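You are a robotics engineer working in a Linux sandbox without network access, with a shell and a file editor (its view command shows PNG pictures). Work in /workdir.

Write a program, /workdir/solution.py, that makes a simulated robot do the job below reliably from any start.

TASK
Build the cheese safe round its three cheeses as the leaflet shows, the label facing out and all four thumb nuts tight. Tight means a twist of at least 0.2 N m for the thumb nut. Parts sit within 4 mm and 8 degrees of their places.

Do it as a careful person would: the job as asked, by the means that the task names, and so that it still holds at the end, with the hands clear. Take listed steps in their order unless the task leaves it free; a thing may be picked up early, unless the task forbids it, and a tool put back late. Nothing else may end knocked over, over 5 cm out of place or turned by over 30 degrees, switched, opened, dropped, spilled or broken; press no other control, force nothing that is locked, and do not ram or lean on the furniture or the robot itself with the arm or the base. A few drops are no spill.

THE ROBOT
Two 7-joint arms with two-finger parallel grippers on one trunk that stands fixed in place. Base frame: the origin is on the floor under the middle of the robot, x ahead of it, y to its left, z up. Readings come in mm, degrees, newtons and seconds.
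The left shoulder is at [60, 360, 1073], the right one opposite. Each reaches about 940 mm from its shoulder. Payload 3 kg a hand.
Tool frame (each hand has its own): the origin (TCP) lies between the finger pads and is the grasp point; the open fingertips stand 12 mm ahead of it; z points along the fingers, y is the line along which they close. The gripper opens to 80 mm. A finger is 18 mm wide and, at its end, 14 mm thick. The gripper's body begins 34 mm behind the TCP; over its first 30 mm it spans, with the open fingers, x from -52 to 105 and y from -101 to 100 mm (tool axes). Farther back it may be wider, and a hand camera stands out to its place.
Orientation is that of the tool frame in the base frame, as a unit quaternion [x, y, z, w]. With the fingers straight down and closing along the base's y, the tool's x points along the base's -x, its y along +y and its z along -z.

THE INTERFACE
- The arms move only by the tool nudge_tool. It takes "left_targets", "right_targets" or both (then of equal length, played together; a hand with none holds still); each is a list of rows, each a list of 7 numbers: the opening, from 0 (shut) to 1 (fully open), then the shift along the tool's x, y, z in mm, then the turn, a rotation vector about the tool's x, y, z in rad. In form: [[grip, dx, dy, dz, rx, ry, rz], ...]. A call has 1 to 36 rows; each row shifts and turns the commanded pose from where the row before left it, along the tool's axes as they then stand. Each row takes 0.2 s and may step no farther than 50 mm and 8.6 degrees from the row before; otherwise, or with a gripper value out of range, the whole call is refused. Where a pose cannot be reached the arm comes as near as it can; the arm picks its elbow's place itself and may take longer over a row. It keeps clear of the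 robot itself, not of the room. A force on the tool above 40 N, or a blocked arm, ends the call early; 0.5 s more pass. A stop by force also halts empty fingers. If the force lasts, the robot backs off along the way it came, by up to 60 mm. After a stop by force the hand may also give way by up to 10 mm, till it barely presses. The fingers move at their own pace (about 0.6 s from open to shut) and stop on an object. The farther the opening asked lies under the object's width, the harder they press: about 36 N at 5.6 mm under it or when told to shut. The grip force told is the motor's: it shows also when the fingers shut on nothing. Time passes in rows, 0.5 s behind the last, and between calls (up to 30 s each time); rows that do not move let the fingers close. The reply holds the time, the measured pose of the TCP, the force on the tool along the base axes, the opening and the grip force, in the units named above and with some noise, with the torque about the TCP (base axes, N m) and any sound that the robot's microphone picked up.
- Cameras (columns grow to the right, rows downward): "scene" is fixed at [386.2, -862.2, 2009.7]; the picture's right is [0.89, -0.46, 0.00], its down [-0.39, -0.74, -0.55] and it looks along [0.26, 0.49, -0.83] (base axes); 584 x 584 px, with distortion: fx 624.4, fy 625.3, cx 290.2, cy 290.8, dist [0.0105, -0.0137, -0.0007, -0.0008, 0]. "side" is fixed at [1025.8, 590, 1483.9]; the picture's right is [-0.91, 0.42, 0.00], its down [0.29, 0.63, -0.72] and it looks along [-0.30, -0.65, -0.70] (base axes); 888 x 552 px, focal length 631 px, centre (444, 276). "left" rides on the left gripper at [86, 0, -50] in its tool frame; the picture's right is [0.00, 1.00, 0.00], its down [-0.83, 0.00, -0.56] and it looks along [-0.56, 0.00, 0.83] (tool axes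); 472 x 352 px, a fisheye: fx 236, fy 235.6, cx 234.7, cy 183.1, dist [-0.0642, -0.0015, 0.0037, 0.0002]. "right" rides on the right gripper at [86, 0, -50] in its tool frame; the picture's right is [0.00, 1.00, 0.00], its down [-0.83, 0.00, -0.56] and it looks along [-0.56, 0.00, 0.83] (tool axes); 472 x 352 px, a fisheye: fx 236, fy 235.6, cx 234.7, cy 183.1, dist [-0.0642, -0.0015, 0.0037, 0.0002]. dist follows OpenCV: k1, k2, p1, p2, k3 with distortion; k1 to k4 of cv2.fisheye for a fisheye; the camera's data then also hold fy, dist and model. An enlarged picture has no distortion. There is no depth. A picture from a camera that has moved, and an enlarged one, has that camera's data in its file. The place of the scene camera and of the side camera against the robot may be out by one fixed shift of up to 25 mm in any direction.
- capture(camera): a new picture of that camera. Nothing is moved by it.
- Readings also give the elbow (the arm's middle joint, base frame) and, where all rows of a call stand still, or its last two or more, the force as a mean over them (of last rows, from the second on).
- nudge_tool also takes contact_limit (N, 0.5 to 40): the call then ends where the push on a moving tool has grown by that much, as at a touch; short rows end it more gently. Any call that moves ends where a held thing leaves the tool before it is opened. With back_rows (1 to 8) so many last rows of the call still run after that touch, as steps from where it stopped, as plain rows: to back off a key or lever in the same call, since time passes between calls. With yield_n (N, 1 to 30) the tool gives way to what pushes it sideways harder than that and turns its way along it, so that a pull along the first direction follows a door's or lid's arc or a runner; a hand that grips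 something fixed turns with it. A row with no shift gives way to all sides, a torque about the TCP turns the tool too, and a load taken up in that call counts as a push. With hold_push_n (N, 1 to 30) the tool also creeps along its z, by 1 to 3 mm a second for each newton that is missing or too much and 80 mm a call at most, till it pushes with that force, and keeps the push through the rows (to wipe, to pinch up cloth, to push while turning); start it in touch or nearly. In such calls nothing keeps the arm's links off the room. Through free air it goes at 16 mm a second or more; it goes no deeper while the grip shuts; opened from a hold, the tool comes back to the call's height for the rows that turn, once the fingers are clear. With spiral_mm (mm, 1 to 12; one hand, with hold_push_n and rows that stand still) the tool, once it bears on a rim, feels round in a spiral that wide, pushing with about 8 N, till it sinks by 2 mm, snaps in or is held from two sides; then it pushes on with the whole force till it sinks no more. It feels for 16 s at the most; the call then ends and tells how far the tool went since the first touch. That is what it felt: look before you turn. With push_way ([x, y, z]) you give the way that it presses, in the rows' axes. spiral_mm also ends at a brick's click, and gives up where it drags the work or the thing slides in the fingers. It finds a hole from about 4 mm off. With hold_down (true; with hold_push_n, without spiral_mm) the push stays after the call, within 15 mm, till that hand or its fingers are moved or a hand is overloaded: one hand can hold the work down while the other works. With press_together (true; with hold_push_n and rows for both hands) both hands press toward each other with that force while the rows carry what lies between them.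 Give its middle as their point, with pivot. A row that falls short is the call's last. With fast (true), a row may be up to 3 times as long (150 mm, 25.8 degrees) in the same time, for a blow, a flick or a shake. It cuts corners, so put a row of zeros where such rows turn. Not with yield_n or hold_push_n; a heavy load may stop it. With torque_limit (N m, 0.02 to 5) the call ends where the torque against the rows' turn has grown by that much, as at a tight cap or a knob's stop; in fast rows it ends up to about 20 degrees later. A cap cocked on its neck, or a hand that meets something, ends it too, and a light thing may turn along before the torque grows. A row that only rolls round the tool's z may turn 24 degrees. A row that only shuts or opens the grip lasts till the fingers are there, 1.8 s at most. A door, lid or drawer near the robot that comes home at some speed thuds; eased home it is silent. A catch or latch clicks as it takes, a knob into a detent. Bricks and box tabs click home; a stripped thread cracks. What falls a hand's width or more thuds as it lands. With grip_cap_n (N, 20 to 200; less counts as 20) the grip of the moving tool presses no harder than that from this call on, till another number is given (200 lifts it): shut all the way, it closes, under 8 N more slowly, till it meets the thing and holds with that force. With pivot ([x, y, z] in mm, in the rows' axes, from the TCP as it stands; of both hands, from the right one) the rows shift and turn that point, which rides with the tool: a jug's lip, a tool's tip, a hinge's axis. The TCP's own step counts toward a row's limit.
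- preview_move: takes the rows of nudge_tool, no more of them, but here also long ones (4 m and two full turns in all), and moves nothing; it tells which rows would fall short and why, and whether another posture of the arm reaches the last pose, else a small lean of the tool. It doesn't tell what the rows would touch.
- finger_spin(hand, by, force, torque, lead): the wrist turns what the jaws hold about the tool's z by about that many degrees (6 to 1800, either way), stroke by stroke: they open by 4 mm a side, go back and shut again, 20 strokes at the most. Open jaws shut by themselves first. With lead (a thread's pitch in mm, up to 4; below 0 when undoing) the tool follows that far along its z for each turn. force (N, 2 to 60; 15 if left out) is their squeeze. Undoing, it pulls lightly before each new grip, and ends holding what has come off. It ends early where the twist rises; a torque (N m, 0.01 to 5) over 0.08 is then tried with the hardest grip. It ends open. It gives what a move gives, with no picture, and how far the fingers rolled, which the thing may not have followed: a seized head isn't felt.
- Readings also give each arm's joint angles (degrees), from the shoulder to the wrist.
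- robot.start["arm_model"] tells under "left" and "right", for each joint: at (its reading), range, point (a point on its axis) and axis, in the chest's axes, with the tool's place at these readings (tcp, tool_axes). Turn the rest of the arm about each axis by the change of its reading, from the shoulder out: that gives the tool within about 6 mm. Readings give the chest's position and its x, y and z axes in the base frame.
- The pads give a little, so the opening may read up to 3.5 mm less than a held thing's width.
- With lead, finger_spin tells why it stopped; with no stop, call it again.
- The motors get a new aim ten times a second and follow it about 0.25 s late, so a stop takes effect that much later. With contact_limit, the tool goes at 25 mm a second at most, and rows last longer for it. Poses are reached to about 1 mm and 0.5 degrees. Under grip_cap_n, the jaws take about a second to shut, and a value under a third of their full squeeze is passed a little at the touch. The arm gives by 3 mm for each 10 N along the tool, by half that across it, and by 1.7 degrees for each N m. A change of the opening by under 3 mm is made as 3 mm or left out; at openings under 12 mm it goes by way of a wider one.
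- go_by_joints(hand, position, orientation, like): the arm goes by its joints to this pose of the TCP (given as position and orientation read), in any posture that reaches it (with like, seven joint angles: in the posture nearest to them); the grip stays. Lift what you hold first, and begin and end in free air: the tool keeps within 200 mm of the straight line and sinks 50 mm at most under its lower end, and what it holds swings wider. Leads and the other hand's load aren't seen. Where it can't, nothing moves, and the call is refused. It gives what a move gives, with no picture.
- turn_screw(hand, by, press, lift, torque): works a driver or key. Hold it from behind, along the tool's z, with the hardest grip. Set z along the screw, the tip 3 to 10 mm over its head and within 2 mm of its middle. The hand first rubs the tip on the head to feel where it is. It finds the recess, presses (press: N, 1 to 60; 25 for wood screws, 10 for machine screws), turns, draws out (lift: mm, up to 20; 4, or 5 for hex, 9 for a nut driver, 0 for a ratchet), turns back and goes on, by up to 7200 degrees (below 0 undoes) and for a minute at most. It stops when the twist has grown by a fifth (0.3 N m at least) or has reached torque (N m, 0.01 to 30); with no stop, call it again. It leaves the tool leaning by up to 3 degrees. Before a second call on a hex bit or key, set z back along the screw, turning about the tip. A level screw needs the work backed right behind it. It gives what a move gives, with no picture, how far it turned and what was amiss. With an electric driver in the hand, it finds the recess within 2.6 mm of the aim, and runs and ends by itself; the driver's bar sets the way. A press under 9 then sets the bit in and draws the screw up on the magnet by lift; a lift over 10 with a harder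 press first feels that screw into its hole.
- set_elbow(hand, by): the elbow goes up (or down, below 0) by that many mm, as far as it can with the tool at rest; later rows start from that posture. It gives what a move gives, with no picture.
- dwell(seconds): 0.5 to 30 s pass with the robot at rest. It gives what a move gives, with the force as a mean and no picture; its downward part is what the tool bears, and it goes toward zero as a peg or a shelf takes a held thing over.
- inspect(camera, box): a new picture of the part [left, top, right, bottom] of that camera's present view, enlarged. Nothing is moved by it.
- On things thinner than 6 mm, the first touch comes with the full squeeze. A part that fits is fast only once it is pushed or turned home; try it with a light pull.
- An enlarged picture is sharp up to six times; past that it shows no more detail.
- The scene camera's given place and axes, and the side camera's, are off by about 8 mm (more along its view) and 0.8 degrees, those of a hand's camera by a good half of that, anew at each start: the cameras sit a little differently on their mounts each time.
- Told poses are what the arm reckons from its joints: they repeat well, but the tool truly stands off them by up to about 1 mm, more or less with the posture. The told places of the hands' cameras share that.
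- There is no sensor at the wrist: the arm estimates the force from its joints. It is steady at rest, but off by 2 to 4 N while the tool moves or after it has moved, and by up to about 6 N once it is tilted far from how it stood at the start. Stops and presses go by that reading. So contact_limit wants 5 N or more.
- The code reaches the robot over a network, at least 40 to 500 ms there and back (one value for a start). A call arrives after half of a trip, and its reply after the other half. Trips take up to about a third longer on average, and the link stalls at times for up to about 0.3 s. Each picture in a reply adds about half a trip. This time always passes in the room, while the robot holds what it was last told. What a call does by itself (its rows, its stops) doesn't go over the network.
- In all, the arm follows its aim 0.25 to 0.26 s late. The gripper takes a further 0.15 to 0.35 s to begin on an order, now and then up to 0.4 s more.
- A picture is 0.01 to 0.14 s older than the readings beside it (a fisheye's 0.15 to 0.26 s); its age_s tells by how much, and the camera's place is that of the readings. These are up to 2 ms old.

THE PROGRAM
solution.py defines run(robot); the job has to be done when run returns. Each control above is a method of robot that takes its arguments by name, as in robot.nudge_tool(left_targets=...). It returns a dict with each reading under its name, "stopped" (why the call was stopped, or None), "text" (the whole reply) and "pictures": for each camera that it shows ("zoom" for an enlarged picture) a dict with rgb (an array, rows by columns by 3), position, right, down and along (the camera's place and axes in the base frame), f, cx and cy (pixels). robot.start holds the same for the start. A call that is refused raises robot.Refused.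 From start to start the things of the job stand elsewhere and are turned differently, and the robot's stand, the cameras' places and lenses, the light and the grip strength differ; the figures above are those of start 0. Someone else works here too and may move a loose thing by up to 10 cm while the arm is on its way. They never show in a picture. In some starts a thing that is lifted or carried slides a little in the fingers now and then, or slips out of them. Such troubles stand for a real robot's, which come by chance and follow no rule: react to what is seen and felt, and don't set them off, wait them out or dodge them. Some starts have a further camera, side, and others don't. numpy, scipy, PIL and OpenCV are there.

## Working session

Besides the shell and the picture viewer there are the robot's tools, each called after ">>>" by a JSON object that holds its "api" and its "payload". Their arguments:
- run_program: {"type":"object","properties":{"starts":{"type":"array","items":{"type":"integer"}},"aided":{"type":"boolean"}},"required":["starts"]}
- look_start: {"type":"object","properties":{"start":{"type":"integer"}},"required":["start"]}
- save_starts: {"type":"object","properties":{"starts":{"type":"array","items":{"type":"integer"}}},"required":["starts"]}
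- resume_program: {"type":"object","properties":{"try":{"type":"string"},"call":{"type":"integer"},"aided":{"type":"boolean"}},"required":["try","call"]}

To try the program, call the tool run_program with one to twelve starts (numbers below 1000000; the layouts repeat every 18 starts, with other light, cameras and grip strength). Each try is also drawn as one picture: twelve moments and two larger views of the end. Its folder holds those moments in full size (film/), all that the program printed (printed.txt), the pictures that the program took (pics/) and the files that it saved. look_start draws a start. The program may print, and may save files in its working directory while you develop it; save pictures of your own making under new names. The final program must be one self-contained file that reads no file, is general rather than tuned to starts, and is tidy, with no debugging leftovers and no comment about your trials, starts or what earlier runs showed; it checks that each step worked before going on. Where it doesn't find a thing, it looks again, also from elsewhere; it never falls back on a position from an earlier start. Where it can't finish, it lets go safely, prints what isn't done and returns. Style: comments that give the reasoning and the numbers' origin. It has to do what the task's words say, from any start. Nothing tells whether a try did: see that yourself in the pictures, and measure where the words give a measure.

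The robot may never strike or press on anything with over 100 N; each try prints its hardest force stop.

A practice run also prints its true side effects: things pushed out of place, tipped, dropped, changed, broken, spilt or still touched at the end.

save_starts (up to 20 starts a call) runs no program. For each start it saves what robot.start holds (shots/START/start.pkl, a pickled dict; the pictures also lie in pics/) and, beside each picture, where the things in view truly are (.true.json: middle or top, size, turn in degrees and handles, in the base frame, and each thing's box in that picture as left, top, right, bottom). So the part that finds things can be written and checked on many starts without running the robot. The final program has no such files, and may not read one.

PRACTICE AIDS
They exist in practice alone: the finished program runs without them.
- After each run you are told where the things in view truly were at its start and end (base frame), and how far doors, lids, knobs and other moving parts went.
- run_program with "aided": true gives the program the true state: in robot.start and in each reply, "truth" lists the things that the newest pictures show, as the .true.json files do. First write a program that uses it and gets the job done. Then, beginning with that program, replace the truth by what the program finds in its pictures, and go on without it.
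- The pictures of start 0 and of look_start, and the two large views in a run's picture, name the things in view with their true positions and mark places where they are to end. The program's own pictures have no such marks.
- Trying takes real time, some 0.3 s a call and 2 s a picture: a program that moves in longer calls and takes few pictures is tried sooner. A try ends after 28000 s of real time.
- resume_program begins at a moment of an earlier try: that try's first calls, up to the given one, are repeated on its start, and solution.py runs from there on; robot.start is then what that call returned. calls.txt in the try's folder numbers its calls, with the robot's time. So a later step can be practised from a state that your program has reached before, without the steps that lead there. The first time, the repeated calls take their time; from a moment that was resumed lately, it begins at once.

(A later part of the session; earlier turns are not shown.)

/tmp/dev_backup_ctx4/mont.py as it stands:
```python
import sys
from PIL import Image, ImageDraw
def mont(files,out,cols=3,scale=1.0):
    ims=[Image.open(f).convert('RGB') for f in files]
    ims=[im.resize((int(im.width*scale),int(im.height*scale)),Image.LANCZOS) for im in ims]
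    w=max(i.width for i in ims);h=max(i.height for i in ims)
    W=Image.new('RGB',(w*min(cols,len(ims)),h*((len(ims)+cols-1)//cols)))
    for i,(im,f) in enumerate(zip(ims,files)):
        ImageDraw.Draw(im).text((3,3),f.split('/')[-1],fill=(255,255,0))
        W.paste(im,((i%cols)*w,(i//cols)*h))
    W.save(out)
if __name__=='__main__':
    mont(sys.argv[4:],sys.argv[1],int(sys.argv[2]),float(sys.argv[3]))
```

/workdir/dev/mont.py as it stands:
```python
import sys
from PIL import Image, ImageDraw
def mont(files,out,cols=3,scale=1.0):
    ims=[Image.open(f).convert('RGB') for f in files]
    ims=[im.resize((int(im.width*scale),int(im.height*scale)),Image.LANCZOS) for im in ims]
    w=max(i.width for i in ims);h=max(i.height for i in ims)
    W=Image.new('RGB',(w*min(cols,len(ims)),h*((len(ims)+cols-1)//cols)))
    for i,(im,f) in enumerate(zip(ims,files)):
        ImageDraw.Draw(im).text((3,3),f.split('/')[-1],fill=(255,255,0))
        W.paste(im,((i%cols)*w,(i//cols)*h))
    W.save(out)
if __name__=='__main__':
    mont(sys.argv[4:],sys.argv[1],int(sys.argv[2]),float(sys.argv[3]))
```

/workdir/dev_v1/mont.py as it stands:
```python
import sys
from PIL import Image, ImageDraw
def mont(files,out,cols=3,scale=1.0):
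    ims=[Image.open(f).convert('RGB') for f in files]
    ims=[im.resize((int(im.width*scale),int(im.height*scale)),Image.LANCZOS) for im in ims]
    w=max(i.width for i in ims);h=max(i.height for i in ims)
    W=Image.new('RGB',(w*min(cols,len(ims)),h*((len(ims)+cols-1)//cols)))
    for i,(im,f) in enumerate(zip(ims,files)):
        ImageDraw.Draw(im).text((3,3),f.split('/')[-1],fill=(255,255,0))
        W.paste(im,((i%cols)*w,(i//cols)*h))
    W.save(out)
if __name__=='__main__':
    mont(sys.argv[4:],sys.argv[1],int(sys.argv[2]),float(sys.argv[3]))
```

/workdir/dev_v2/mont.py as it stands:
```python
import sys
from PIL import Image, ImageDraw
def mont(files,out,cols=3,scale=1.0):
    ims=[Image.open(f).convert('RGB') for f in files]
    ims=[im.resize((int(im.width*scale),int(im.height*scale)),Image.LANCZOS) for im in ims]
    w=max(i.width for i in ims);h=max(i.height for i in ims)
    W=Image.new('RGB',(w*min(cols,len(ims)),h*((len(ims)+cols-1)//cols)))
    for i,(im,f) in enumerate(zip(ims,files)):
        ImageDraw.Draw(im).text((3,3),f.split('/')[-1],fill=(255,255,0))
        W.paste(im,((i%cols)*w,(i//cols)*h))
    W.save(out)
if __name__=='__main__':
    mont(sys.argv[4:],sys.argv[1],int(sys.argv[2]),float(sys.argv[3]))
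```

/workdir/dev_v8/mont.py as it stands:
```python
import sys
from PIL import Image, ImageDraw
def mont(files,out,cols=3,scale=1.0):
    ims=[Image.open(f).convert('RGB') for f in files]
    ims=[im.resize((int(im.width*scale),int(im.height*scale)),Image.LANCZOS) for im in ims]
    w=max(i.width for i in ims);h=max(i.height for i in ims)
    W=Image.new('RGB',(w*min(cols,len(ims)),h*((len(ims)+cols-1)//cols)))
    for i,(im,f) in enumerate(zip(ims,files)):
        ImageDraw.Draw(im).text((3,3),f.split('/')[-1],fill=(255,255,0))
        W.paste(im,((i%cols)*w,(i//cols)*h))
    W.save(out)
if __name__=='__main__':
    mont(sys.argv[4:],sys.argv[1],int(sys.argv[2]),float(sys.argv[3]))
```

```bash
cd /workdir; sed -n 1,470p dev/builder.py
```

```text
# ----------------------------------------------------------------------------
# Grips
# ----------------------------------------------------------------------------

NUT_HOLD = 15.0     # the TCP's height over a nut's underside
# The same for the cheeses, with their widths there: low down, where the cone is nearly upright too.
CHEESE_HOLDS = {"goat cheese": (15, 44.8), "washed cheese": (16, 44), "ashed cheese": (17, 42)}


def roof_grips():
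    """By the handle. Where the arm is too short for that the hand leans, and
    the pads stay a little wider until the roof is lifted and turns with them."""
    return [Grip(tool_pose(0, 0, 27, yaw, 0, lean), 16 + abs(lean) / 5, 19, hover=70, drawback=abs(lean),
                 settled=tool_pose(0, 0, 27, yaw))
            for lean in (0, 3, -3, 6, -6, 9, -9, 12, -12) for yaw in (0, 180)]


def rim_grips():
    """One finger in the base's recess, one outside its long edge. Off the middle,
    away from the camera's side, so that the camera clears the rod."""
    return [Grip(tool_pose(-side * along, 69.7 * edge, 28.3, 90 - 90 * side), 46.6, 5, hover=60)
            for along in (22, 30) for side in (-1, 1) for edge in (-1, 1)]


def rack_grips():
    """By an end bar, 11 mm towards the camera, so that the rod passes between the hand's body and the camera."""
    return [Grip(tool_pose(82 * end, 11 * side, 25.5, 90 * side), 8, 15, hover=70)
            for end in (-1, 1) for side in (-1, 1)]


def cheese_grips(kind):
    """A little towards the rack's middle, which keeps the hand's body off the rods, or farther, past the posts.
    A cheese is round, so the hand may come from any side; squarely across the slate is best."""
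    height, width = CHEESE_HOLDS[kind]
    depth = SHAPES[kind].high[2] - height + 12
    return [Grip(turn("z", about) @ tool_pose(-inward * np.sign(CHEESES[kind]), 0, height, yaw), width, depth,
                 hover=depth + 25, drawback=abs(about) / 10 + 4 * inward, shut=width - 3.5)
            for inward in (3, 7) for about in range(-90, 90, 15) for yaw in (0, 180)]


def post_grips():
    """At the very top, so that the hand's body stays 4 mm over the rod when the post is home."""
    return [Grip(tool_pose(0, 0, POST_HEIGHT - 8, yaw), 26, 20) for yaw in (0, 90, 180, 270)]


def corner_grips(panel):
    """A top corner, with the hand tilted back in the panel's plane. That reaches
    farther, and leaves the top rail free for the other hand."""
    half = panel.shape.high[0]
    return [Grip(tool_pose(end * (half - inward), 0, PANEL_HEIGHT - 0.8 * inward, 90 - 90 * end, -tilt), 6,
                 1.3 * inward + 12, drawback=(12 - inward) + abs(tilt - 45) / 5, margin=12 if panel.has_fallen else 6.5)
            for end in (-1, 1) for inward in (12, 9, 6) for tilt in (35, 45, 55, 65)]


def rail_grip(panel, end, inward=42):
    """The top rail, upright, so near one end that the camera looks down on that end's face."""
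    return Grip(tool_pose(end * (panel.shape.high[0] - inward), 0, PANEL_HEIGHT - 8, 90 - 90 * end), 6, 20)


def nut_grips():
    """The fingertips end 3 mm over the nut's underside. It has no front, so its own x is taken along the tool's."""
    return [Grip(tool_pose(0, 0, NUT_HOLD, yaw), 25, 15, settled=tool_pose(0, 0, NUT_HOLD, 0))
            for yaw in range(0, 360, 15)]


class Makeshift(Grip):
    """Only good for standing a part up, or for bringing it nearer."""

    is_makeshift = True


def handy(arm, part, grips):
    """Those grips with which the hand comes from above, keeps its wrist bent and stays clear of the part itself."""
    return [grip for grip in grips for tool in [part.pose @ grip.pose]
            if tool[2, 2] < -0.3 and arm.reaches(tool) and arm.want_of_bend(tool) < 20
            and clearance(grip.pose, grip.opening, part.shape.skin) > 1]


def post_makeshifts(post):
    """For one that has toppled or stands too far off; the fingers stop 5 mm short. At about 40 degrees to its axis, 75
    at most, the hand can both take it lying and stand it up. Held otherwise, it is only laid down in a better place.
    If that hasn't helped, its foot serves as its top, since the two ends are alike."""
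    may_flip = post.home is not None and tilt_of(post.home) > 45
    ends = [(np.eye(4), 0)] + [(shift(z=POST_HEIGHT) @ turn("y", 180), 50)] * post.has_fallen
    return [Makeshift(end @ pose, 26, 26, hover=50, settled=pose if may_flip else None, margin=margin,
                      drawback=abs(abs(tilt) - 40) / 2 + 40 * (abs(tilt) > 75) + (118 - height) / 3
                      + 4 * (6.5 - margin) + detour)
            for tilt, yaw, height, margin in product(range(-115, 125, 10), range(0, 360, 90), (118, 108, 65), (6.5, 3))
            for pose in [tool_pose(0, 0, height, yaw, tilt) @ shift(z=-5)] for end, detour in ends]


def round_makeshifts(part):
    """The same for a nut or a cheese. Best is a grip with which it comes upright between -15 and 45 degrees
    of tilt, as the hand then clears the table. A grip by its two faces can only move it to where there is room."""
    if part.kind == "nut":
        heights, width, short, squeeze = (6, 11), 25, 7, np.inf
    else:
        heights, width, short, squeeze = CHEESE_HOLDS[part.kind][:1], CHEESE_HOLDS[part.kind][1], 3, 3.5
    level = np.degrees(np.arctan2(part.pose[2, 1], part.pose[2, 0]))
    holds = [(tool_pose(0, 0, height, level + yaw, tilt), width,
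              max(abs(tilt - 15) - 30, 0) / 2 + (height - heights[0]) / 3)
             for tilt, yaw, height in product(range(-175, 185, 10), range(0, 360, 15), heights)]
    holds += [(frame(part.shape.middle) @ turn("z", level + about) @ turn("x", 90) @ tool_pose(0, 0, 0, yaw),
               part.shape.high[2], 40) for about in range(0, 360, 15) for yaw in (0, 180)]
    # Where there is little room, the fingers open less widely, and take it only with their tips.
    return [Makeshift(pose @ shift(z=-short - less), span, 0.7 * width + 8, hover=0.7 * width + 33, margin=6.5 - less,
                      shut=max(span - squeeze, 0), drawback=drawback + 30 * slope + 4 * less)
            for pose, span, drawback in holds for slope in [abs(part.pose[2, :3] @ pose[:3, 1])] if slope < 0.45
            for less in (0, 3)]


def panel_makeshifts(panel):
    """For one that leans on something: anywhere on the top rail or high on a stile, at any tilt in its plane."""
    half = panel.shape.high[0]
    spots = [*product(np.linspace(12 - half, half - 12, 7), [PANEL_HEIGHT - 8]),
             *product((9 - half, half - 9), (104, 88))]
    return [Makeshift(tool_pose(x, 0, z, yaw, tilt), 6, 30, hover=50, drawback=abs(tilt) / 10 + (PANEL_HEIGHT - z) / 10)
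            for (x, z), yaw, tilt in product(spots, (0, 180), range(-60, 61, 15))]


def makeshift_grips(part):
    grips = round_makeshifts(part) if part.shape.is_round else post_makeshifts(part) if part.kind == "post" else []
    return sorted(grips, key=lambda grip: grip.drawback)


def pressing_grips(part, shut):
    """The fingertips on a part that lies flat, best where it is lowest. Wide open, they press about its middle or along
    a rim; shut, anywhere on the rim. For each place and turn of the hand, a list of tilts, which reach farther."""
    if part.has_fallen:
        width, thickness, height = part.shape.high
        face = shift(z=height / 2) @ turn("x", -90 * np.sign(part.pose[2, 1])) @ shift(z=thickness)
        half, spots = np.array([width, height / 2]), [face @ turn("z", 90)]
    else:
        face, half, spots = shift(z=part.shape.top), part.shape.boxes[0, 1, :2], []
    for quarter in range(4):
        along, out = half[quarter % 2], half[1 - quarter % 2]
        spare = along - 56      # beside the fingers
        spots += [face @ turn("z", 90 * quarter) @ shift(x, out - 10)
                  for x in ((0, spare, -spare) if spare > 20 else (0,) if spare > 0 else ())]
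    if shut:
        spots = [face @ shift(*(half - 10) * way) for way in lattice((-1, -1), (1, 1), 0.5) if np.abs(way).max() == 1]
    spots = [raised(part.pose @ spot, 6) for spot in spots]
    lowest = min(spot[2, 3] for spot in spots)
    # A tilted fingertip touches with its lower edge, 9 mm off its middle.
    return [[Grip(inverse(part.pose) @ tool_pose(*spot[:3, 3], yaw_of(spot) + yaw, tilt)
                  @ shift(5 * np.sign(tilt), 0, -12),
                  4 if shut else 80, 0, margin=0, drawback=abs(tilt) + spot[2, 3] - lowest + 40 * shut)
             for tilt in (0, 20, -20, 28, -28, 35, -35)]
            for spot in spots for yaw in (range(0, 360, 30) if shut else (90, 270))]


# ----------------------------------------------------------------------------
# The job
# ----------------------------------------------------------------------------

CHEESES = {"goat cheese": -52, "ashed cheese": 0, "washed cheese": 52}     # along the rack, as the leaflet shows
# Each panel with the rods that it stands between. The front is the base's -y side.
WALLS = [("long panel", ((-95, 70), (95, 70))), ("short panel", ((95, -70), (95, 70))),
         ("short panel", ((-95, -70), (-95, 70))), ("labelled panel", ((-95, -70), (95, -70)))]
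POST_YAWS = {(-95, -70): 0, (95, -70): 90, (95, 70): 180, (-95, 70): 270}     # both grooves face along the walls

# All fits have about 1 mm of play. Where a part lands on a rim, these steps to the side are tried in turn.
SIDESTEPS = [(0, 0), (0, 0), (0.7, 0.7), (-0.7, -0.7), (0.7, -0.7), (-0.7, 0.7),
             (1.3, 0), (-1.3, 0), (0, 1.3), (0, -1.3)]
GROOVE_STEPS = [0, 0, 1.2, -1.2, 0.5, -0.5, 2.3, -2.3]

# A panel goes in one corner at a time. Each stage names the corner that it tests (0 near, 1 far) and its
# poses: the near corner's distance from its groove's floor, its depth, and how much higher the far corner is.
# Backing the near end against its groove's floor gives the far corner all of the play.
ENTRY = [(0, [(2.5, 4, 10)]), (1, [(-0.2, 4, 7), (-0.3, 7, 1.5)]), (1, [(0.3, 15, 0.5)])]

# By way of these stances the left wrist stays bent on its way to a level grip, and back from it; from the arm model.
TO_LEVEL, FROM_LEVEL = (640, 250, 940, 180, 0, -90), (670, 70, 960, 180, 10, 20)

PITCH = 1.0         # of the rods' M6 thread
STROKE = 280.0      # what the wrist can turn through, with 15 degrees to spare at each end
TIGHT = 0.2         # N m, as the task asks


def edge_goal(panel, props):
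    """A panel that lies flat can't be pinched. Its goal is the table's front edge before the left arm, with the grip
    at a top corner 30 mm out in the air. If it lies on something, it first has to get 18 mm clear of that."""
    grip = min(corner_grips(panel), key=lambda grip: grip.drawback - (panel.pose @ grip.pose)[2, 1])
    fingers = (panel.pose @ grip.pose)[:3, 2]
    heading = np.degrees(np.arctan2(fingers[1], fingers[0])) - yaw_of(panel.pose)
    face = lattice((-panel.shape.high[0], 0, 0), (panel.shape.high[0], 0, PANEL_HEIGHT), 20)
    if not len(props) and abs(panel.pose[2, 1]) < np.cos(np.radians(6)):    # something unseen is under its higher half
        props = apply(panel.pose, face[apply(panel.pose, face)[:, 2] > panel.middle[2]])
    room = room_map(props, ROOM)

    def to_edge(carried, yaws):
        x, y, _ = np.moveaxis(carried(grip.pose[:3, 3]), -1, 0)
        misses = np.abs(x - TABLE_AREA[0][0] + 30) - 6, np.abs(y - 65) - 85, np.abs(wrap(yaws + heading - 17)) - 15
        return 20 * np.clip(misses, 0, None).sum(0)

    def off_props(carried, yaws):
        return 100 * (18 - np.min([room(carried(point)) for point in face], 0)).clip(0) + to_edge(carried, yaws) / 50

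    return off_props if len(props) else to_edge


def reach_goal(arm, grips, things=np.zeros((0, 3))):
    """Any place where the arm has 35 mm to spare at one of these grips, and the hand has room among the things."""
    def goal_cost(carried, yaws):
        places = np.array([carried(grip.pose[:3, 3]) for grip in grips])
        return (20 * (35 - arm.spare_reach(places)).clip(0) + 5 * (110 - room(places)).clip(0)).min(0)

    room = room_map(things, ROOM)
    return goal_cost


def cost_after(moves, part, goal_cost):
    end = moves[-1] @ part.pose
    return goal_cost(partial(apply, end), yaw_of(end))


class Builder(Bench):
    def __init__(self, robot):
        super().__init__(robot)
        self.surveys = 0
        self.shaken = False     # has something come down near the cheeses?
        self.label_side = -1    # the sign of y on the labelled panel's outer face

    def steps(self):
        steps = [("look round", self.survey), ("clear the roof out of the way", self.park_roof),
                 ("bring the base within reach", self.fetch_base), ("rack", self.fit_rack),
                 ("slide the base to the work place", self.slide_to_work)]
        steps += [(kind, partial(self.set_cheese, kind)) for kind in CHEESES]
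        steps += [(f"post {i + 1}", partial(self.set_post, rod)) for i, rod in enumerate(RODS)]
        steps += [(kind, partial(self.set_panel, kind, rods)) for kind, rods in WALLS]
        steps += [("roof", self.set_roof)]
        steps += [(f"nut {i + 1}", partial(self.set_nut, rod)) for i, rod in enumerate(RODS)]
        return steps

    def carry_out(self, step):
        """A step takes up from wherever its part is, so after a mishap it can simply be begun again."""
        for attempt in range(8):
            try:
                if attempt:
                    self.take_stock(doubt_base=attempt % 3 == 0)    # what goes wrong again and again may be its place
                self.take_posture(self.right)
                step()
                break
            except Mishap as mishap:
                print(f"Starting the step again: {mishap}.")
                for arm in self.arms:
                    arm.misses.append(arm.bound_for)
        else:
            raise Failure("it went wrong eight times")
        # Once a wall stands, the hand can't get at the cheeses any more.
        if self.shaken and not any(part.kind in PANELS for part in self.built()):
            self.shaken = False
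            self.carry_out(self.check_cheeses)

    # -- what is where

    def take_stock(self, doubt_base=False):
        """Get the hands off the work, and find what may have moved."""
        self.get_clear()
        if (doubt_base or self.has_knocked) and self.built():
            self.lost.insert(0, self.top_board())
        self.has_knocked = False
        self.shaken |= any(np.linalg.norm((part.middle - self.base.place)[:2]) < 250 for part in self.lost)
        self.find_lost()

    def find(self, kind, views, count=1, foot=0.0):
        """Add so many parts of this kind, standing `foot` mm over the table, to the known ones."""
        for pose, _ in candidates(views, SHAPES[kind], *TABLE_AREA, count + 8, shift(z=foot)):
            part = Part(kind, pose)
            if overlaps(part, self.parts):
                continue
            reach = 14 if kind in PANELS else 6     # a panel's top says little about where it ends
            support = fit(best_views(part, views), {part: freedom(part)}, self.parts, reach)[part]
            if support > 0.4 and not overlaps(part, self.parts):
                self.parts.append(part)
                if len(self.all_of(kind)) == count:
                    return
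        raise Mishap(f"a {kind} is not to be seen")

    def find_plain_panels(self, views):
        """The stand has four slots 52 mm apart. The labelled panel is in the one at one end, the other long one at the
        other. The short ones between them are half hidden; each is looked at again before it is taken."""
        first = self.all_of("labelled panel")[0]
        guesses = [Part("long panel", first.pose @ shift(y=3 * 52 * side)) for side in (-1, 1)]
        supports = [fit(best_views(guess, views), {guess: STANDING}, self.parts)[guess] for guess in guesses]
        if max(supports) < 0.4:
            raise Mishap("the long panel is not to be seen")
        last = guesses[np.argmax(supports)]
        self.parts += [last] + [Part("short panel", between(first.pose, last.pose, share)) for share in (1 / 3, 2 / 3)]

    def survey(self):
        """Each new attempt looks from other places."""
        self.parts, views, sightings = [], [], []
        jog = np.array([-8, 30, 0, 10]) * (-1) ** self.surveys * ((self.surveys + 1) // 2)
        self.surveys += 1
        for arm in self.arms:
            arm.camera.mount = nominal_mount()
        for stances in LOOK_ROUND:
            views += self.look_from(np.array(stances) + jog)
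            if not self.parts:
                for view in views:
                    learn_table_tone(view)
                for kind in ("base", "roof"):
                    found = candidates(views[1:], SHAPES[kind], *TABLE_AREA, 1)
                    if not found:
                        raise Mishap(f"the {kind} is not to be seen")
                    self.parts.append(Part(kind, nearest_turn(found[0][0], -90, 180)))
            for view in views[-2:]:
                for part in self.parts:
                    seen = apply(view.seen_pose(part), part.shape.points)
                    if view.shows(seen).mean() > 0.7 and np.linalg.norm(seen, axis=1).mean() < 520:
                        arm = getattr(self, view.camera.hand)
                        sightings.append(sighting(self.enlarged(arm, apply(part.pose, part.shape.points), 15), part))
        cameras = [trace.view.camera for trace in calibrate(filter(None, sightings))]
        if min(cameras.count(arm.camera) for arm in self.arms) < 2:
            raise Mishap("too little was seen to tell how the cameras sit")
        for kind, count, foot in [("rack", 1, 0), ("slate", 1, 0), *[(cheese, 1, SLATE_TOP) for cheese in CHEESES],
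                                  ("post", 4, 0), ("nut", 4, 0), ("labelled panel", 1, STAND_FLOOR)]:
            self.find(kind, views, count, foot)
        self.find_plain_panels(views)
        for cheese in self.all_of(*CHEESES):
            cheese.pose = nearest_turn(placed(*cheese.place, yaw_of(self.all_of("slate")[0].pose)), -90, 180)
        self.parts += [Part("stand", panel.pose @ shift(z=-STAND_FLOOR)) for panel in self.all_of(*PANELS)]

    # -- step 1: the base, where the right arm reaches all four rods

    def park_roof(self):
        """The base has to pass where the roof lies. The roof waits at the table's
        right end, crosswise, with its middle 60 mm inside the edge."""
        arm = self.right
        roof = self.fetch("roof", roof_grips())
        self.lift(arm, 15)
        cloud = self.cloud()
        spots = [placed(x, TABLE_AREA[0][1] + 60, TABLE, yaw) for x in range(680, 780, 30) for yaw in (0, 180)]
        self.put_down(arm, max(spots, key=lambda spot: clearance(self.tool_for(arm, spot), 16, cloud, roof)
                               - abs(arm.twist(self.tool_for(arm, spot))) / 5))

    def slide_base(self, handle, grips, goal_cost):
        """By its own rim or by its rack, with a grip that brings it far. Returns whether the arm had one."""
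        arm, base = self.right, self.base

        def plan(grip):
            planner = slide_planner(base, self.cloud([base, *self.built()]), 0, np.arange(-45, 46, 5), goal_cost)
            return planner(arm, Grip(inverse(base.pose) @ handle.pose @ grip.pose, grip.width, grip.depth))

        for grip in grips:
            moves = self.best_grip(arm, handle, [grip]) and plan(grip)
            grip.drawback = cost_after(moves, base, goal_cost) / 20 if moves else np.inf
        grip = self.take(arm, handle, grips)
        if not grip:
            return False
        self.leave(arm)
        self.follow(handle)
        moves, hold = plan(grip) or [np.eye(4)], inverse(arm.aim) @ base.pose
        try:
            self.move({arm: [move @ arm.aim for move in moves[::-2][::-1]]}, step=30, settle=1)
        finally:
            base.pose = arm.pose @ hold
            base.pose = placed(*base.place[:2], TABLE, yaw_of(base.pose))
            self.follow(base)
        self.let_go(arm)
        return True

    def rack_seat(self, grip, spare):
        """The rack's seat, turned either way, at which the arm can keep this grip; None if there is none."""
        seats = placed(0, 0, FLOOR, 0), placed(0, 0, FLOOR, 180)
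        return next((seat for seat in seats if self.right.reaches(self.base.pose @ seat @ grip.pose, spare)), None)

    def fetch_base(self):
        arm, base = self.right, self.base
        for _ in range(6):
            if any(self.rack_seat(grip, 20) is not None for grip in rack_grips()):
                return
            if self.slide_base(base, rim_grips(), reach_goal(arm, rack_grips())):
                self.check_base(arm)
            else:
                self.drag(base, reach_goal(arm, rim_grips()))
        raise Failure("the base doesn't come along")

    # -- setting parts in

    def loose(self, kind):
        return [part for part in self.all_of(kind) if part.seat is None]

    def top_board(self):
        """The base; once that is hidden under the roof, the roof, which tells as well where it is."""
        return next((part for part in self.built() if part.kind == "roof"), self.base)

    def check_base(self, arm):
        """See where the base is now. While it is bare, its many parallel edges give even a wrong
        fit a support of 0.5; among the edges of posts and walls, a right one may get only 0.55."""
        self.base.pose = placed(*self.base.place[:2], TABLE, yaw_of(self.base.pose))
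        self.follow(self.base)
        board = self.top_board()
        if not self.look(arm, board, least=0.5 if len(self.built()) > 7 else 0.6):
            self.lost.append(board)
            raise Mishap("the base isn't where it was")
        self.follow(board)

    def surroundings(self, part):
        """Points of what is in a flat part's way, and of what it lies on. A nut that can be moved isn't in the way."""
        (level, half), top = part.footprint(), apply(part.pose, part.shape.hull)[:, 2].max()
        obstacles, props = [np.zeros((0, 3))], [np.zeros((0, 3))]
        for other in self.in_room():
            points = apply(other.pose, other.shape.skin)
            outside = (np.abs(apply(inverse(level), points)[:, :2]) - half).max(1)
            is_low = points[:, 2] < top + 3
            bears = is_low & (other is not part) & (outside[is_low] < -3).any()
            props.append(points[bears])
            if other not in self.loose("nut") or not self.way_to_take([other], nut_grips()):
                obstacles.append(points[(outside > 8) & ~bears])
        return np.vstack(obstacles), np.vstack(props)

    def plan_drag(self, part, goal_cost):
        """The arm, grip and moves that bring a flat part nearest to its goal.
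        Shut fingers find room where open ones don't, but can't turn the part."""
        overhang, widest = (75, 180) if part.kind in PANELS else (0, 30)
        obstacles, best, least = self.surroundings(part)[0], None, np.inf
        for shut, turns in (False, np.arange(-widest, widest + 1, 10)), (True, np.zeros(1)):
            plan = slide_planner(part, obstacles, overhang, turns, goal_cost)
            for grips, arm in product(pressing_grips(part, shut), self.arms):
                grip = self.best_grip(arm, part, handy(arm, part, grips))
                moves = grip and plan(arm, grip)
                if moves and len(moves) > 1:
                    cost = (cost_after(moves, part, goal_cost) + 10 * (len(moves) + grip.drawback)
                            + 300 * arm.misses_at(raised(part.pose @ grip.pose, 30)))
                    if cost < least:
                        best, least = (arm, grip, moves), cost
        if best is None:
            raise Failure(f"the {part.kind} can be neither taken nor slid where it is")
        return best

    def clear_way(self, part, goal_cost):
        """Plan a drag, and move the nuts out of its way. Returns the plan."""
        body = lattice(part.shape.low, part.shape.high, 12)
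        for _ in range(7):
            plan = self.plan_drag(part, goal_cost)
            swept = np.vstack([apply(move @ part.pose, body) for move in plan[2]])
            room = room_map(swept, ROOM)
            choice = self.way_to_take([nut for nut in self.loose("nut") if room(nut.place) < 30], nut_grips())
            if not choice:
                return plan
            arm = choice[0]
            self.take_posture(arm)
            if self.take(*choice):
                self.lift(arm, 15)
                self.put_down(arm, self.free_spot(arm, swept))
        raise Mishap("a nut lies in the way")

    def drag(self, part, goal_cost):
        """The pads grip wood better than the table does, so a flat part follows fingertips that press on it."""
        arm, grip, moves = self.clear_way(part, goal_cost)
        tool = part.pose @ grip.pose
        self.take_posture(arm)
        self.travel(arm, arm.within_reach(raised(tool, 30)), grip.opening)
        self.lost.append(part)
        if not self.feel(arm, raised(tool, 3), step=4.0):
            self.feel(arm, raised(tool, -14), step=1.0)
        hold = inverse(arm.pose) @ part.pose
        self.play({arm: arm.rows([move @ arm.aim for move in moves], 15, 5)},
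                  hold_push_n=15 if part is self.base else 12, push_way=(-arm.aim[2, :3]).tolist())
        part.pose = arm.pose @ hold
        self.play({arm: arm.rows([arm.within_reach(raised(arm.aim, 40))], 20)})
        self.take_stock()

    def way_to_take(self, parts, grips):
        """An arm, one of the parts and its grips, or None. What lies on the base
        or has toppled comes first, as it may be in the way."""
```

```bash
cd /workdir; cat /tmp/mont.py; ls runs/023_start73 | head -30; python3 /tmp/mont.py 023_start73 480 83 121 165 182
```

```text
import sys
from PIL import Image
run=sys.argv[1]; H=int(sys.argv[2]); fs=sys.argv[3:]
import glob
ims=[Image.open(sorted(glob.glob(f'/workdir/runs/{run}/ov/{int(f):04d}_*.jpg'))[0]) for f in fs]
W=1500
ims=[i.resize((int(i.width*H/i.height),H)) for i in ims]
out=Image.new('RGB',(W,H*8))
x=y=0
for i in ims:
    if x+i.width>W: x=0;y+=H
    out.paste(i,(x,y)); x+=i.width
out.crop((0,0,W,y+H)).save('/tmp/a.png')
calls.txt
ck00.pkl
ck01.pkl
ck02.pkl
ck03.pkl
ck04.pkl
ck05.pkl
film
film.png
log.txt
ov
pics
printed.txt
record.pkl
solution.py
```

View /tmp/a.png

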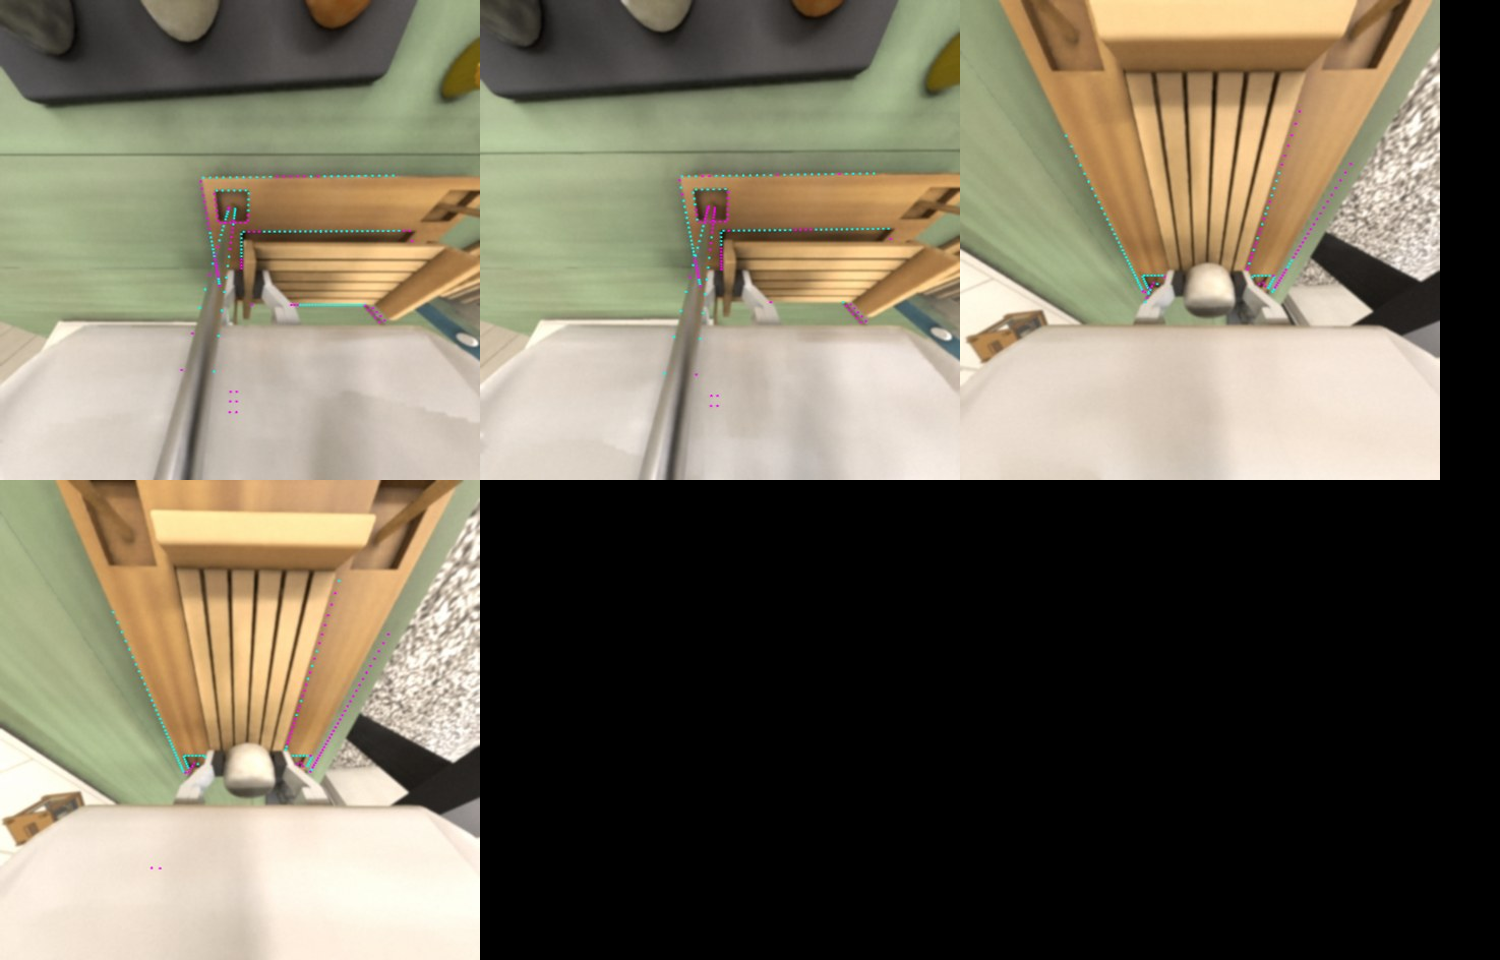

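```bash
cd /workdir; cat dev/vision.py
```

```text
# ----------------------------------------------------------------------------
# Pictures, and fitting the parts' edges to them
# ----------------------------------------------------------------------------

def nominal_mount():
    """The hand camera's frame (right, down, along) in the tool frame."""
    c, s = np.cos(np.radians(34.2)), np.sin(np.radians(34.2))
    return frame((86, 0, -50), np.array([[0, 1, 0], [-c, 0, -s], [-s, 0, c]]).T)


def spread(x, y, z, rx, ry, rz):
    """Standard deviations of a step, given in mm and degrees."""
    return np.r_[x, y, z, np.radians([rx, ry, rz])]


# How far a pose may be from the guess. A standing thing is free in its plane;
# a held one can sink and swing between the pads (tool axes).
STANDING = spread(10, 10, 0.3, 0.1, 0.1, 10)
STANDING_ROUND = spread(10, 10, 0.3, 0.1, 0.1, 0.01)
PROPPED = spread(10, 10, 6, 6, 6, 10)
LEANING = spread(4, 4, 4, 4, 4, 4)
GRIPPED = spread(0.4, 0.5, 4, 0.4, 5, 0.4)
SWUNG = spread(0.1, 0.5, 0.1, 0.4, 5, 0.4)
SEATED = spread(3, 3, 3, 1, 1, 3)
GRIPPED_ROUND = spread(2, 0.7, 3, 0.5, 3, 0.01)
SUNK = spread(0.01, 0.7, 3, 0.01, 0.01, 0.01)   # of a nut the fingers leave too little in view to tell more
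ACROSS_PADS = spread(0.01, 0.7, 0.01, 0.8, 0.01, 0.5)
IN_SOCKET = spread(3, 3, 0.5, 0.1, 0.1, 2)
HELD_OUT = spread(10, 1.5, 6, 0.7, 5, 0.7)      # a panel in the other hand, in its own axes
UNBOUND = spread(20, 20, 10, 2, 2, 10)
MOUNT_ERROR = spread(5, 5, 5, 0.6, 0.6, 0.6)        # as the robot's description gives it
ARM_ERROR = spread(0.3, 0.3, 0.3, 0.06, 0.06, 0.06)  # told against true pose, view by view


def told_pose(picture):
    return frame(picture["position"], np.column_stack([picture["right"], picture["down"], picture["along"]]))


class Camera:
    def __init__(self, hand, picture, tool):
        self.hand = hand
        self.lens = {key: value for key, value in picture.items() if key != "rgb"}
        self.told_mount = inverse(tool) @ told_pose(picture)
        self.mount = nominal_mount()    # the true one, once calibrated
        self.table_tone = None      # the table's colour in it, as a white balance


def to_pixels(lens, points):
    """Project points that are given in the camera's frame."""
    x, y, z = points.T
    if lens.get("model") == "fisheye":
        radius = np.maximum(np.hypot(x, y), 1e-9)
        angle = np.minimum(np.arctan2(radius, z), 1.6)
        scale = angle * np.polyval(np.r_[np.array(lens["dist"])[::-1], 1.0], angle ** 2) / radius
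    else:
        scale = 1 / np.maximum(z, 1e-3)
    return np.column_stack([lens["cx"] + lens["f"] * scale * x,
                            lens["cy"] + lens.get("fy", lens["f"]) * scale * y])


def blocked(eye, points, boxes):
    """Which lines of sight from the eye to the points pass through one of the boxes?"""
    if not len(boxes) or not len(points):
        return np.zeros(len(points), bool)
    rays = points - eye
    rays = np.where(np.abs(rays) < 1e-9, 1e-9, rays)[:, None]
    a, b = (boxes[:, 0] - eye) / rays, (boxes[:, 1] - eye) / rays
    enter, leave = np.minimum(a, b).max(2), np.maximum(a, b).min(2)
    return ((enter < leave) & (enter < 1) & (leave > 0)).any(1)


def grown(boxes, by):
    return boxes + np.array([[-by], [by]])


class View:
    """One picture of a hand camera. The arm creeps by half a millimetre after
    a move, so the tool's pose is taken from the picture's own data."""

    def __init__(self, picture, camera, opening):
        self.lens = {key: value for key, value in picture.items() if key != "rgb"}
        self.rgb = cv2.GaussianBlur(picture["rgb"].astype(np.float32), (0, 0), 0.7)
        self.camera, self.tool = camera, told_pose(picture) @ inverse(camera.told_mount)
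        self.error = np.eye(4)      # how far the tool truly stood off its told pose
        boxes = hand_boxes(opening)
        self.fingers = grown(np.r_[boxes[:1], boxes[-6:]], 1.0)

    def eye(self):
        return self.tool @ self.error @ self.camera.mount

    def seen_pose(self, part):
        """The part's pose in the camera's frame."""
        if part.hand == self.camera.hand:
            return inverse(self.camera.mount) @ part.pose
        return inverse(self.eye()) @ part.pose

    def shows(self, points):
        """Which points (camera frame) lie in the picture and clear of the hand?"""
        pixels = to_pixels(self.lens, points)
        height, width = self.rgb.shape[:2]
        good = (points[:, 2] > 5) & (pixels > 3).all(1) & (pixels < (width - 4, height - 4)).all(1)
        # The lens gives a round picture, 60 degrees to each side.
        good &= points[:, 2] > np.cos(np.radians(57)) * np.linalg.norm(points, axis=1)
        mount = self.camera.mount
        good[good] = ~blocked(mount[:3, 3], apply(mount, points[good]), self.fingers)
        return good

    def usable(self, pixels):
        """Which pixels show the room rather than the hand or the lens's black corners?"""
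        mask = np.zeros(self.rgb.shape[:2], np.uint8)
        mask[3:-3, 3:-3] = 1
        if self.lens.get("model") == "fisheye":
            rows, columns = np.indices(mask.shape)
            mask &= np.hypot(columns - self.lens["cx"], rows - self.lens["cy"]) < 0.93 * self.lens["f"]
        for low, high in self.fingers:
            seen = apply(inverse(self.camera.mount), lattice(low, high, 12))
            outline = to_pixels(self.lens, seen[seen[:, 2] > 8]).astype(np.int32)
            cv2.fillConvexPoly(mask, cv2.convexHull(outline), 0)
        pixels = pixels.astype(np.float32)
        return cv2.remap(mask, pixels[..., 0], pixels[..., 1], cv2.INTER_NEAREST)

    def colours(self, pixels):
        pixels = np.asarray(pixels, np.float32)
        return cv2.remap(self.rgb, pixels[..., 0], pixels[..., 1], cv2.INTER_LINEAR,
                         borderMode=cv2.BORDER_REPLICATE)


def step_jacobian(points, gradients):
    """How gradient . point changes with a small step of the points' frame."""
    return np.hstack([gradients, np.cross(points, gradients)])


class Trace:
    """The edge points of one part that one view can show, and how strong an
    edge the picture has at each distance across them."""

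    def __init__(self, view, part, others, reach):
        self.view, self.part = view, part
        pose = view.seen_pose(part)
        eye = inverse(pose)[:3, 3]
        points, directions = part.shape.seen_from(eye)
        keep = view.shows(apply(pose, points))
        keep[keep] = ~blocked(eye, points[keep], grown(part.shape.boxes, -0.35))
        for other in others:
            if other is not part and keep.any():
                into = inverse(view.seen_pose(other))
                keep[keep] = ~blocked(into[:3, 3], apply(into @ pose, points[keep]), other.shape.bulk)
        rays = points - eye
        keep &= np.linalg.norm(np.cross(rays, directions), axis=1) > 0.2 * np.linalg.norm(rays, axis=1)
        self.points, directions = points[keep], directions[keep]
        self.count = len(self.points)
        if not self.count:
            return
        seen = apply(pose, self.points)
        self.pixels = to_pixels(view.lens, seen)
        tangents = to_pixels(view.lens, apply(pose, self.points + 0.1 * directions)) - self.pixels
        tangents /= np.linalg.norm(tangents, axis=1)[:, None]
        self.normals = tangents[:, ::-1] * (1, -1)
        self.scale = view.lens["f"] / np.linalg.norm(seen, axis=1)      # pixels per mm
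        width = int(min(reach * np.median(self.scale), 90)) + 3
        self.pitch = 0.5 if width < 25 else 1.0
        offsets = np.arange(-width, width + 0.1, self.pitch)
        across = self.pixels[:, None] + offsets[None, :, None] * self.normals[:, None]
        profile = sum(view.colours(across + k * tangents[:, None]) for k in (-1.5, 0, 1.5)) / 3
        # Contrast per pixel against the brightness there, so that shade and exposure don't count.
        change = np.linalg.norm(profile[:, 2:] - profile[:, :-2], axis=2) / (2 * self.pitch)
        self.strength = change / (np.linalg.norm(profile[:, 1:-1], axis=2) + 30)
        self.offsets = offsets[1:-1]

    def pick_edges(self, reach):
        """Take the likeliest edge within about `reach` mm of each point."""
        s, rows = self.strength, np.arange(self.count)
        peak = np.zeros_like(s)
        peak[:, 1:-1] = (s[:, 1:-1] >= s[:, 2:]) & (s[:, 1:-1] > s[:, :-2])
        self.window = np.maximum(reach * self.scale, 1.5)
        nearness = np.exp(-(self.offsets / self.window[:, None]) ** 2)
        best = np.argmax(peak * np.sqrt(s) * nearness, 1).clip(1, s.shape[1] - 2)
        before, at, after = s[rows, best - 1], s[rows, best], s[rows, best + 1]
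        offset = self.offsets[best] + 0.5 * self.pitch * (before - after) / np.minimum(before - 2 * at + after, -1e-9)
        self.weight = peak[rows, best] * np.clip((at - 0.008) / 0.03, 0, 1)
        self.found = self.pixels + offset.clip(-99, 99)[:, None] * self.normals

    def linearise(self):
        """Misfit in pixels, and its change with steps of the part, the mount and the tool."""
        view, part = self.view, self.part
        pose = view.seen_pose(part)
        seen = apply(pose, self.points)
        pixels = to_pixels(view.lens, seen)
        gradients = np.column_stack([((to_pixels(view.lens, seen + 0.01 * axis) - pixels) * self.normals).sum(1)
                                     for axis in np.eye(3)]) / 0.01
        mount = view.camera.mount
        in_tool = step_jacobian(apply(mount, seen), gradients @ mount[:3, :3].T)
        if part.hand == view.camera.hand:
            by_part, by_tool = in_tool, 0 * in_tool
        else:
            into = inverse(step_axes(part, part.pose)) @ part.pose @ inverse(pose)
            by_part, by_tool = step_jacobian(apply(into, seen), gradients @ into[:3, :3].T), -in_tool
        misfit = ((pixels - self.found) * self.normals).sum(1)
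        return misfit, by_part, -step_jacobian(seen, gradients), by_tool


def step_axes(part, pose):
    """Steps of a held part are taken in the tool's axes, those of others in level axes that turn with them."""
    return np.eye(4) if part.hand else placed(*apply(pose, part.shape.middle)[:2], pose[2, 3], yaw_of(pose))


def stepped(part, pose, step):
    axes = step_axes(part, pose)
    return axes @ from_step(step) @ inverse(axes) @ pose


def solve(traces, priors, calibrate=False):
    """Robust least squares over the parts' poses, each view's arm error and,
    on request, the cameras' mounts. priors: {part: (guess, spread)}."""
    views = list(dict.fromkeys(t.view for t in traces))
    cameras = list(dict.fromkeys(v.camera for v in views)) if calibrate else []
    from_several_places = any(gap(view.tool, views[0].tool)[0] > 3 for view in views)
    unknowns = list(priors) + (views if from_several_places else []) + cameras
    slot = {u: slice(6 * i, 6 * i + 6) for i, u in enumerate(unknowns)}
    for _ in range(4):
        normal, right = np.zeros((6 * len(unknowns),) * 2), np.zeros(6 * len(unknowns))
        for unknown, s in slot.items():
            if unknown in priors:
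                guess, sigma = priors[unknown]
                axes = step_axes(unknown, guess)
                off = inverse(axes) @ unknown.pose @ inverse(guess) @ axes
            elif unknown in views:
                off, sigma = unknown.error, ARM_ERROR
            else:
                off, sigma = inverse(nominal_mount()) @ unknown.mount, MOUNT_ERROR
            normal[s, s] += np.diag(sigma ** -2)
            right[s] -= to_step(off) / sigma ** 2
        for trace in traces:
            misfit, *jacobians = trace.linearise()
            # Neighbouring points share their errors, so each counts as rather uncertain.
            noise = np.hypot(0.5, 0.4 * trace.scale)
            weight = trace.weight / (noise ** 2 * (1 + (2.5 * misfit / trace.window) ** 2) ** 2)
            blocks = [(slot[u], j) for u, j in zip((trace.part, trace.view.camera, trace.view), jacobians) if u in slot]
            for s, j in blocks:
                right[s] -= j.T @ (weight * misfit)
                for t, k in blocks:
                    normal[s, t] += j.T @ (weight[:, None] * k)
        step = np.linalg.solve(normal, right)
        for unknown, s in slot.items():
            if unknown in priors:
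                unknown.pose = stepped(unknown, unknown.pose, step[s])
            elif unknown in views:
                unknown.error = unknown.error @ from_step(step[s])
            else:
                unknown.mount = unknown.mount @ from_step(step[s])


def traces_of(views, parts, others, reach):
    traces = [Trace(view, part, others, 2 * reach) for view in views for part in parts]
    traces = [t for t in traces if t.count >= 8]
    for trace in traces:
        trace.pick_edges(reach)
    return traces


def snap(part, views, others, sigma, reach):
    """Try a grid of steps in the part's three freest directions and take the
    one that lays most of its edges on edges of the pictures."""
    traces = traces_of(views, [part], others, reach)
    if not traces:
        return
    by_part = [t.linearise()[1] for t in traces]
    motion = np.sqrt(np.mean(np.vstack([j / t.scale[:, None] for j, t in zip(by_part, traces)]) ** 2, 0))
    free = np.argsort(-motion * sigma)[:3]
    limit = np.minimum(0.7 * reach / np.maximum(motion[free], 1e-9), 2.5 * sigma[free])
    counts = np.clip(np.ceil(9 * limit * motion[free] / (0.7 * reach)), 0, 9).astype(int)
    grid = np.stack(np.meshgrid(*[np.linspace(-m, m, 2 * n + 1) for m, n in zip(limit, counts)]), -1).reshape(-1, 3)
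    score, total = np.zeros(len(grid)), 0
    for trace, jacobian in zip(traces, by_part):
        some = slice(None, None, 1 + trace.count // 250)
        blur = max(1, int(0.1 * reach * np.median(trace.scale) / trace.pitch))
        strength = trace.strength[some] / (trace.strength[some] + 0.04)
        strength = cv2.blur(cv2.dilate(strength, np.ones((1, 2 * (blur // 2) + 1))), (2 * blur + 1, 1))
        index = (grid @ jacobian[some][:, free].T - trace.offsets[0]) / trace.pitch
        index = np.rint(index).astype(int).clip(0, strength.shape[1] - 1)
        score += strength[np.arange(len(strength)), index].sum(1)
        total += len(strength)
    step = np.zeros(6)
    step[free] = grid[np.argmax(score / total - 0.01 * ((grid / limit) ** 2).sum(1))]
    part.pose = stepped(part, part.pose, step)


def support(traces, part):
    """The share of the part's visible edge points that lie on an edge of the pictures."""
    hits = [t.weight * (np.abs(t.linearise()[0]) < np.maximum(0.5 * t.scale, 0.7)) for t in traces if t.part is part]
    return float(np.mean(np.concatenate(hits))) if hits else 0.0


FROM_AFAR = (3, 2, 1.2, 0.8, 0.6)   # mm within which edges are taken, round by round, after a rough guess


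def fit(views, freedoms, others=(), reach=6.0, widths=(1.5, 0.8, 0.6)):
    """Fit parts ({part: spread}) that lie within `reach` mm of their poses. Returns each part's support."""
    others = list(dict.fromkeys([*others, *freedoms]))
    priors = {part: (part.pose, sigma) for part, sigma in freedoms.items()}
    for part, sigma in freedoms.items():
        for width in (reach, reach / 3):
            if width >= 2:
                snap(part, views, others, sigma, width)
    for width in widths:
        traces = traces_of(views, freedoms, others, width)
        solve(traces, priors)
    return {part: support(traces, part) for part in freedoms}


def fit_held(view, part, sigma, others):
    """Fit a part in the fingers. It may have sunk and swung since the last look, so several
    guesses are tried; the one that it hasn't moved wins a close call. Returns the support."""
    last, best, most = part.pose, part.pose, 0.0
    for swing in (0, -2, 2, -4, 4, -6, 6, -9, 9) if sigma[4] > 0.01 else (0,):
        for sink in np.arange(0, 15, 3.5) if sigma[2] > 1 else (0,):
            part.pose = shift(z=sink) @ turn("y", swing) @ last
            found = fit([view], {part: sigma}, others, reach=0, widths=(2.5, 1.2, 0.6))[part]
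            if found > most + 0.02:
                best, most = part.pose, found
        if most > 0.93:
            break
    part.pose = best
    return most


class EndFace:
    """A panel held by its top rail shows the camera little but one end face, as a narrow
    strip. Edge fitting can't tell there how it has sunk or swung. The shades along
    the strip's middle can: they give the angles of its foot, the rail's joint and its top."""

    PITCH = 0.05
    ANGLES = np.arange(3.0, 58.0, PITCH)    # from the tool's z, towards the fingers

    def __init__(self, view, panel):
        self.eye, self.pose = view.camera.mount[:3, 3], panel.pose
        self.end = panel.shape.high[0] * np.sign(panel.pose[0, 0])
        eye, angles = apply(inverse(panel.pose), self.eye), np.radians(self.ANGLES)
        rays = np.column_stack([-np.sin(angles), 0 * angles, np.cos(angles)]) @ panel.pose[:3, :3]
        to_end = (self.end - eye[0]) / rays[:, 0]
        lengths = np.maximum(np.where(to_end > 0, to_end, np.inf).clip(0, 190), (PANEL_HEIGHT - eye[2]) / rays[:, 2])
        middle = (eye + rays * lengths[:, None]) * (1, 0, 1)
        pixels = np.array([to_pixels(view.lens, apply(view.seen_pose(panel), middle + (0, y, 0)))
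                           for y in np.linspace(-1.2, 1.2, 9)])
        self.shade = np.log(view.colours(pixels).mean(0) + 15)
        self.slope = gaussian_filter1d(self.shade, 3, axis=0, order=1) / self.PITCH

    def angle(self, pose, height):
        x, _, z = apply(pose, (self.end, 0, height)) - self.eye
        return np.degrees(np.arctan2(-x, z))

    def foot(self):
        """Walk down the plain stile to the first change of shade by 15 % that lasts
        for 0.8 degrees. The lower rail's joint, just before it, is half as wide."""
        start = np.searchsorted(self.ANGLES, self.angle(self.pose, 0) + 11)
        for i in range(start, 20, -1):
            plain = np.median(self.shade[i + 6:i + 50], axis=0)
            if np.linalg.norm(self.shade[i - 16:i] - plain, axis=1).min() > 0.15:
                near = slice(i - 6, i + 8)
                return self.ANGLES[near][np.linalg.norm(self.slope[near], axis=1).argmax()]
        return None

    def measured_pose(self):
        """For each sink the foot's angle gives the swing; the right sink lays the top and the joint on lines."""
        foot = self.foot()
        if foot is None:
            return None
        lines = gaussian_filter1d(np.linalg.norm(self.slope, axis=1), 4)
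        best, most = None, 0.0
        for sink in np.arange(-6, 16, 0.1):
            swings = np.array([-15, -5, 0, 5, 15])
            feet = [self.angle(shift(z=sink) @ turn("y", swing) @ self.pose, 0) for swing in swings]
            pose = shift(z=sink) @ turn("y", np.interp(-foot, -np.array(feet), swings)) @ self.pose
            marks = self.angle(pose, PANEL_HEIGHT), self.angle(pose, RAIL)
            score = np.sqrt(np.interp(marks, self.ANGLES, lines)).sum()
            if score > most:
                best, most = pose, score
        return best

    def moved_since(self, earlier):
        """By how many degrees the top and the joint have moved in the picture; the foot may be hidden."""
        ends = self.angle(self.pose, RAIL) - 1.5, self.angle(self.pose, PANEL_HEIGHT) + 1.5
        rail, shifts = slice(*np.searchsorted(self.ANGLES, ends)), np.arange(-60, 61)
        matches = [(earlier.slope[rail] * np.roll(self.slope, n, 0)[rail]).sum() for n in shifts]
        return self.PITCH * abs(shifts[np.argmax(matches)])


def shows_label(view, panel):
    """The label, 60 mm long, is white on the blue top rail. So on its
    face the rail's middle is at least half as red again as its ends."""
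    pose = view.seen_pose(panel)
    side = np.sign(inverse(pose)[1, 3])
    middle, ends = (view.colours(to_pixels(view.lens, apply(pose, points))[None])[0, :, 0].mean()
                    for xs in (range(-24, 25, 3), (-46, -42, -38, 38, 42, 46))
                    for points in [[(x, 3 * side, RAIL + z) for x in xs for z in (4, 7, 10)]])
    return middle > 1.5 * ends


def label_side(view, panel):
    """The sign of y on the panel's labelled face."""
    return np.sign(inverse(view.seen_pose(panel))[1, 3]) * (1 if shows_label(view, panel) else -1)
```

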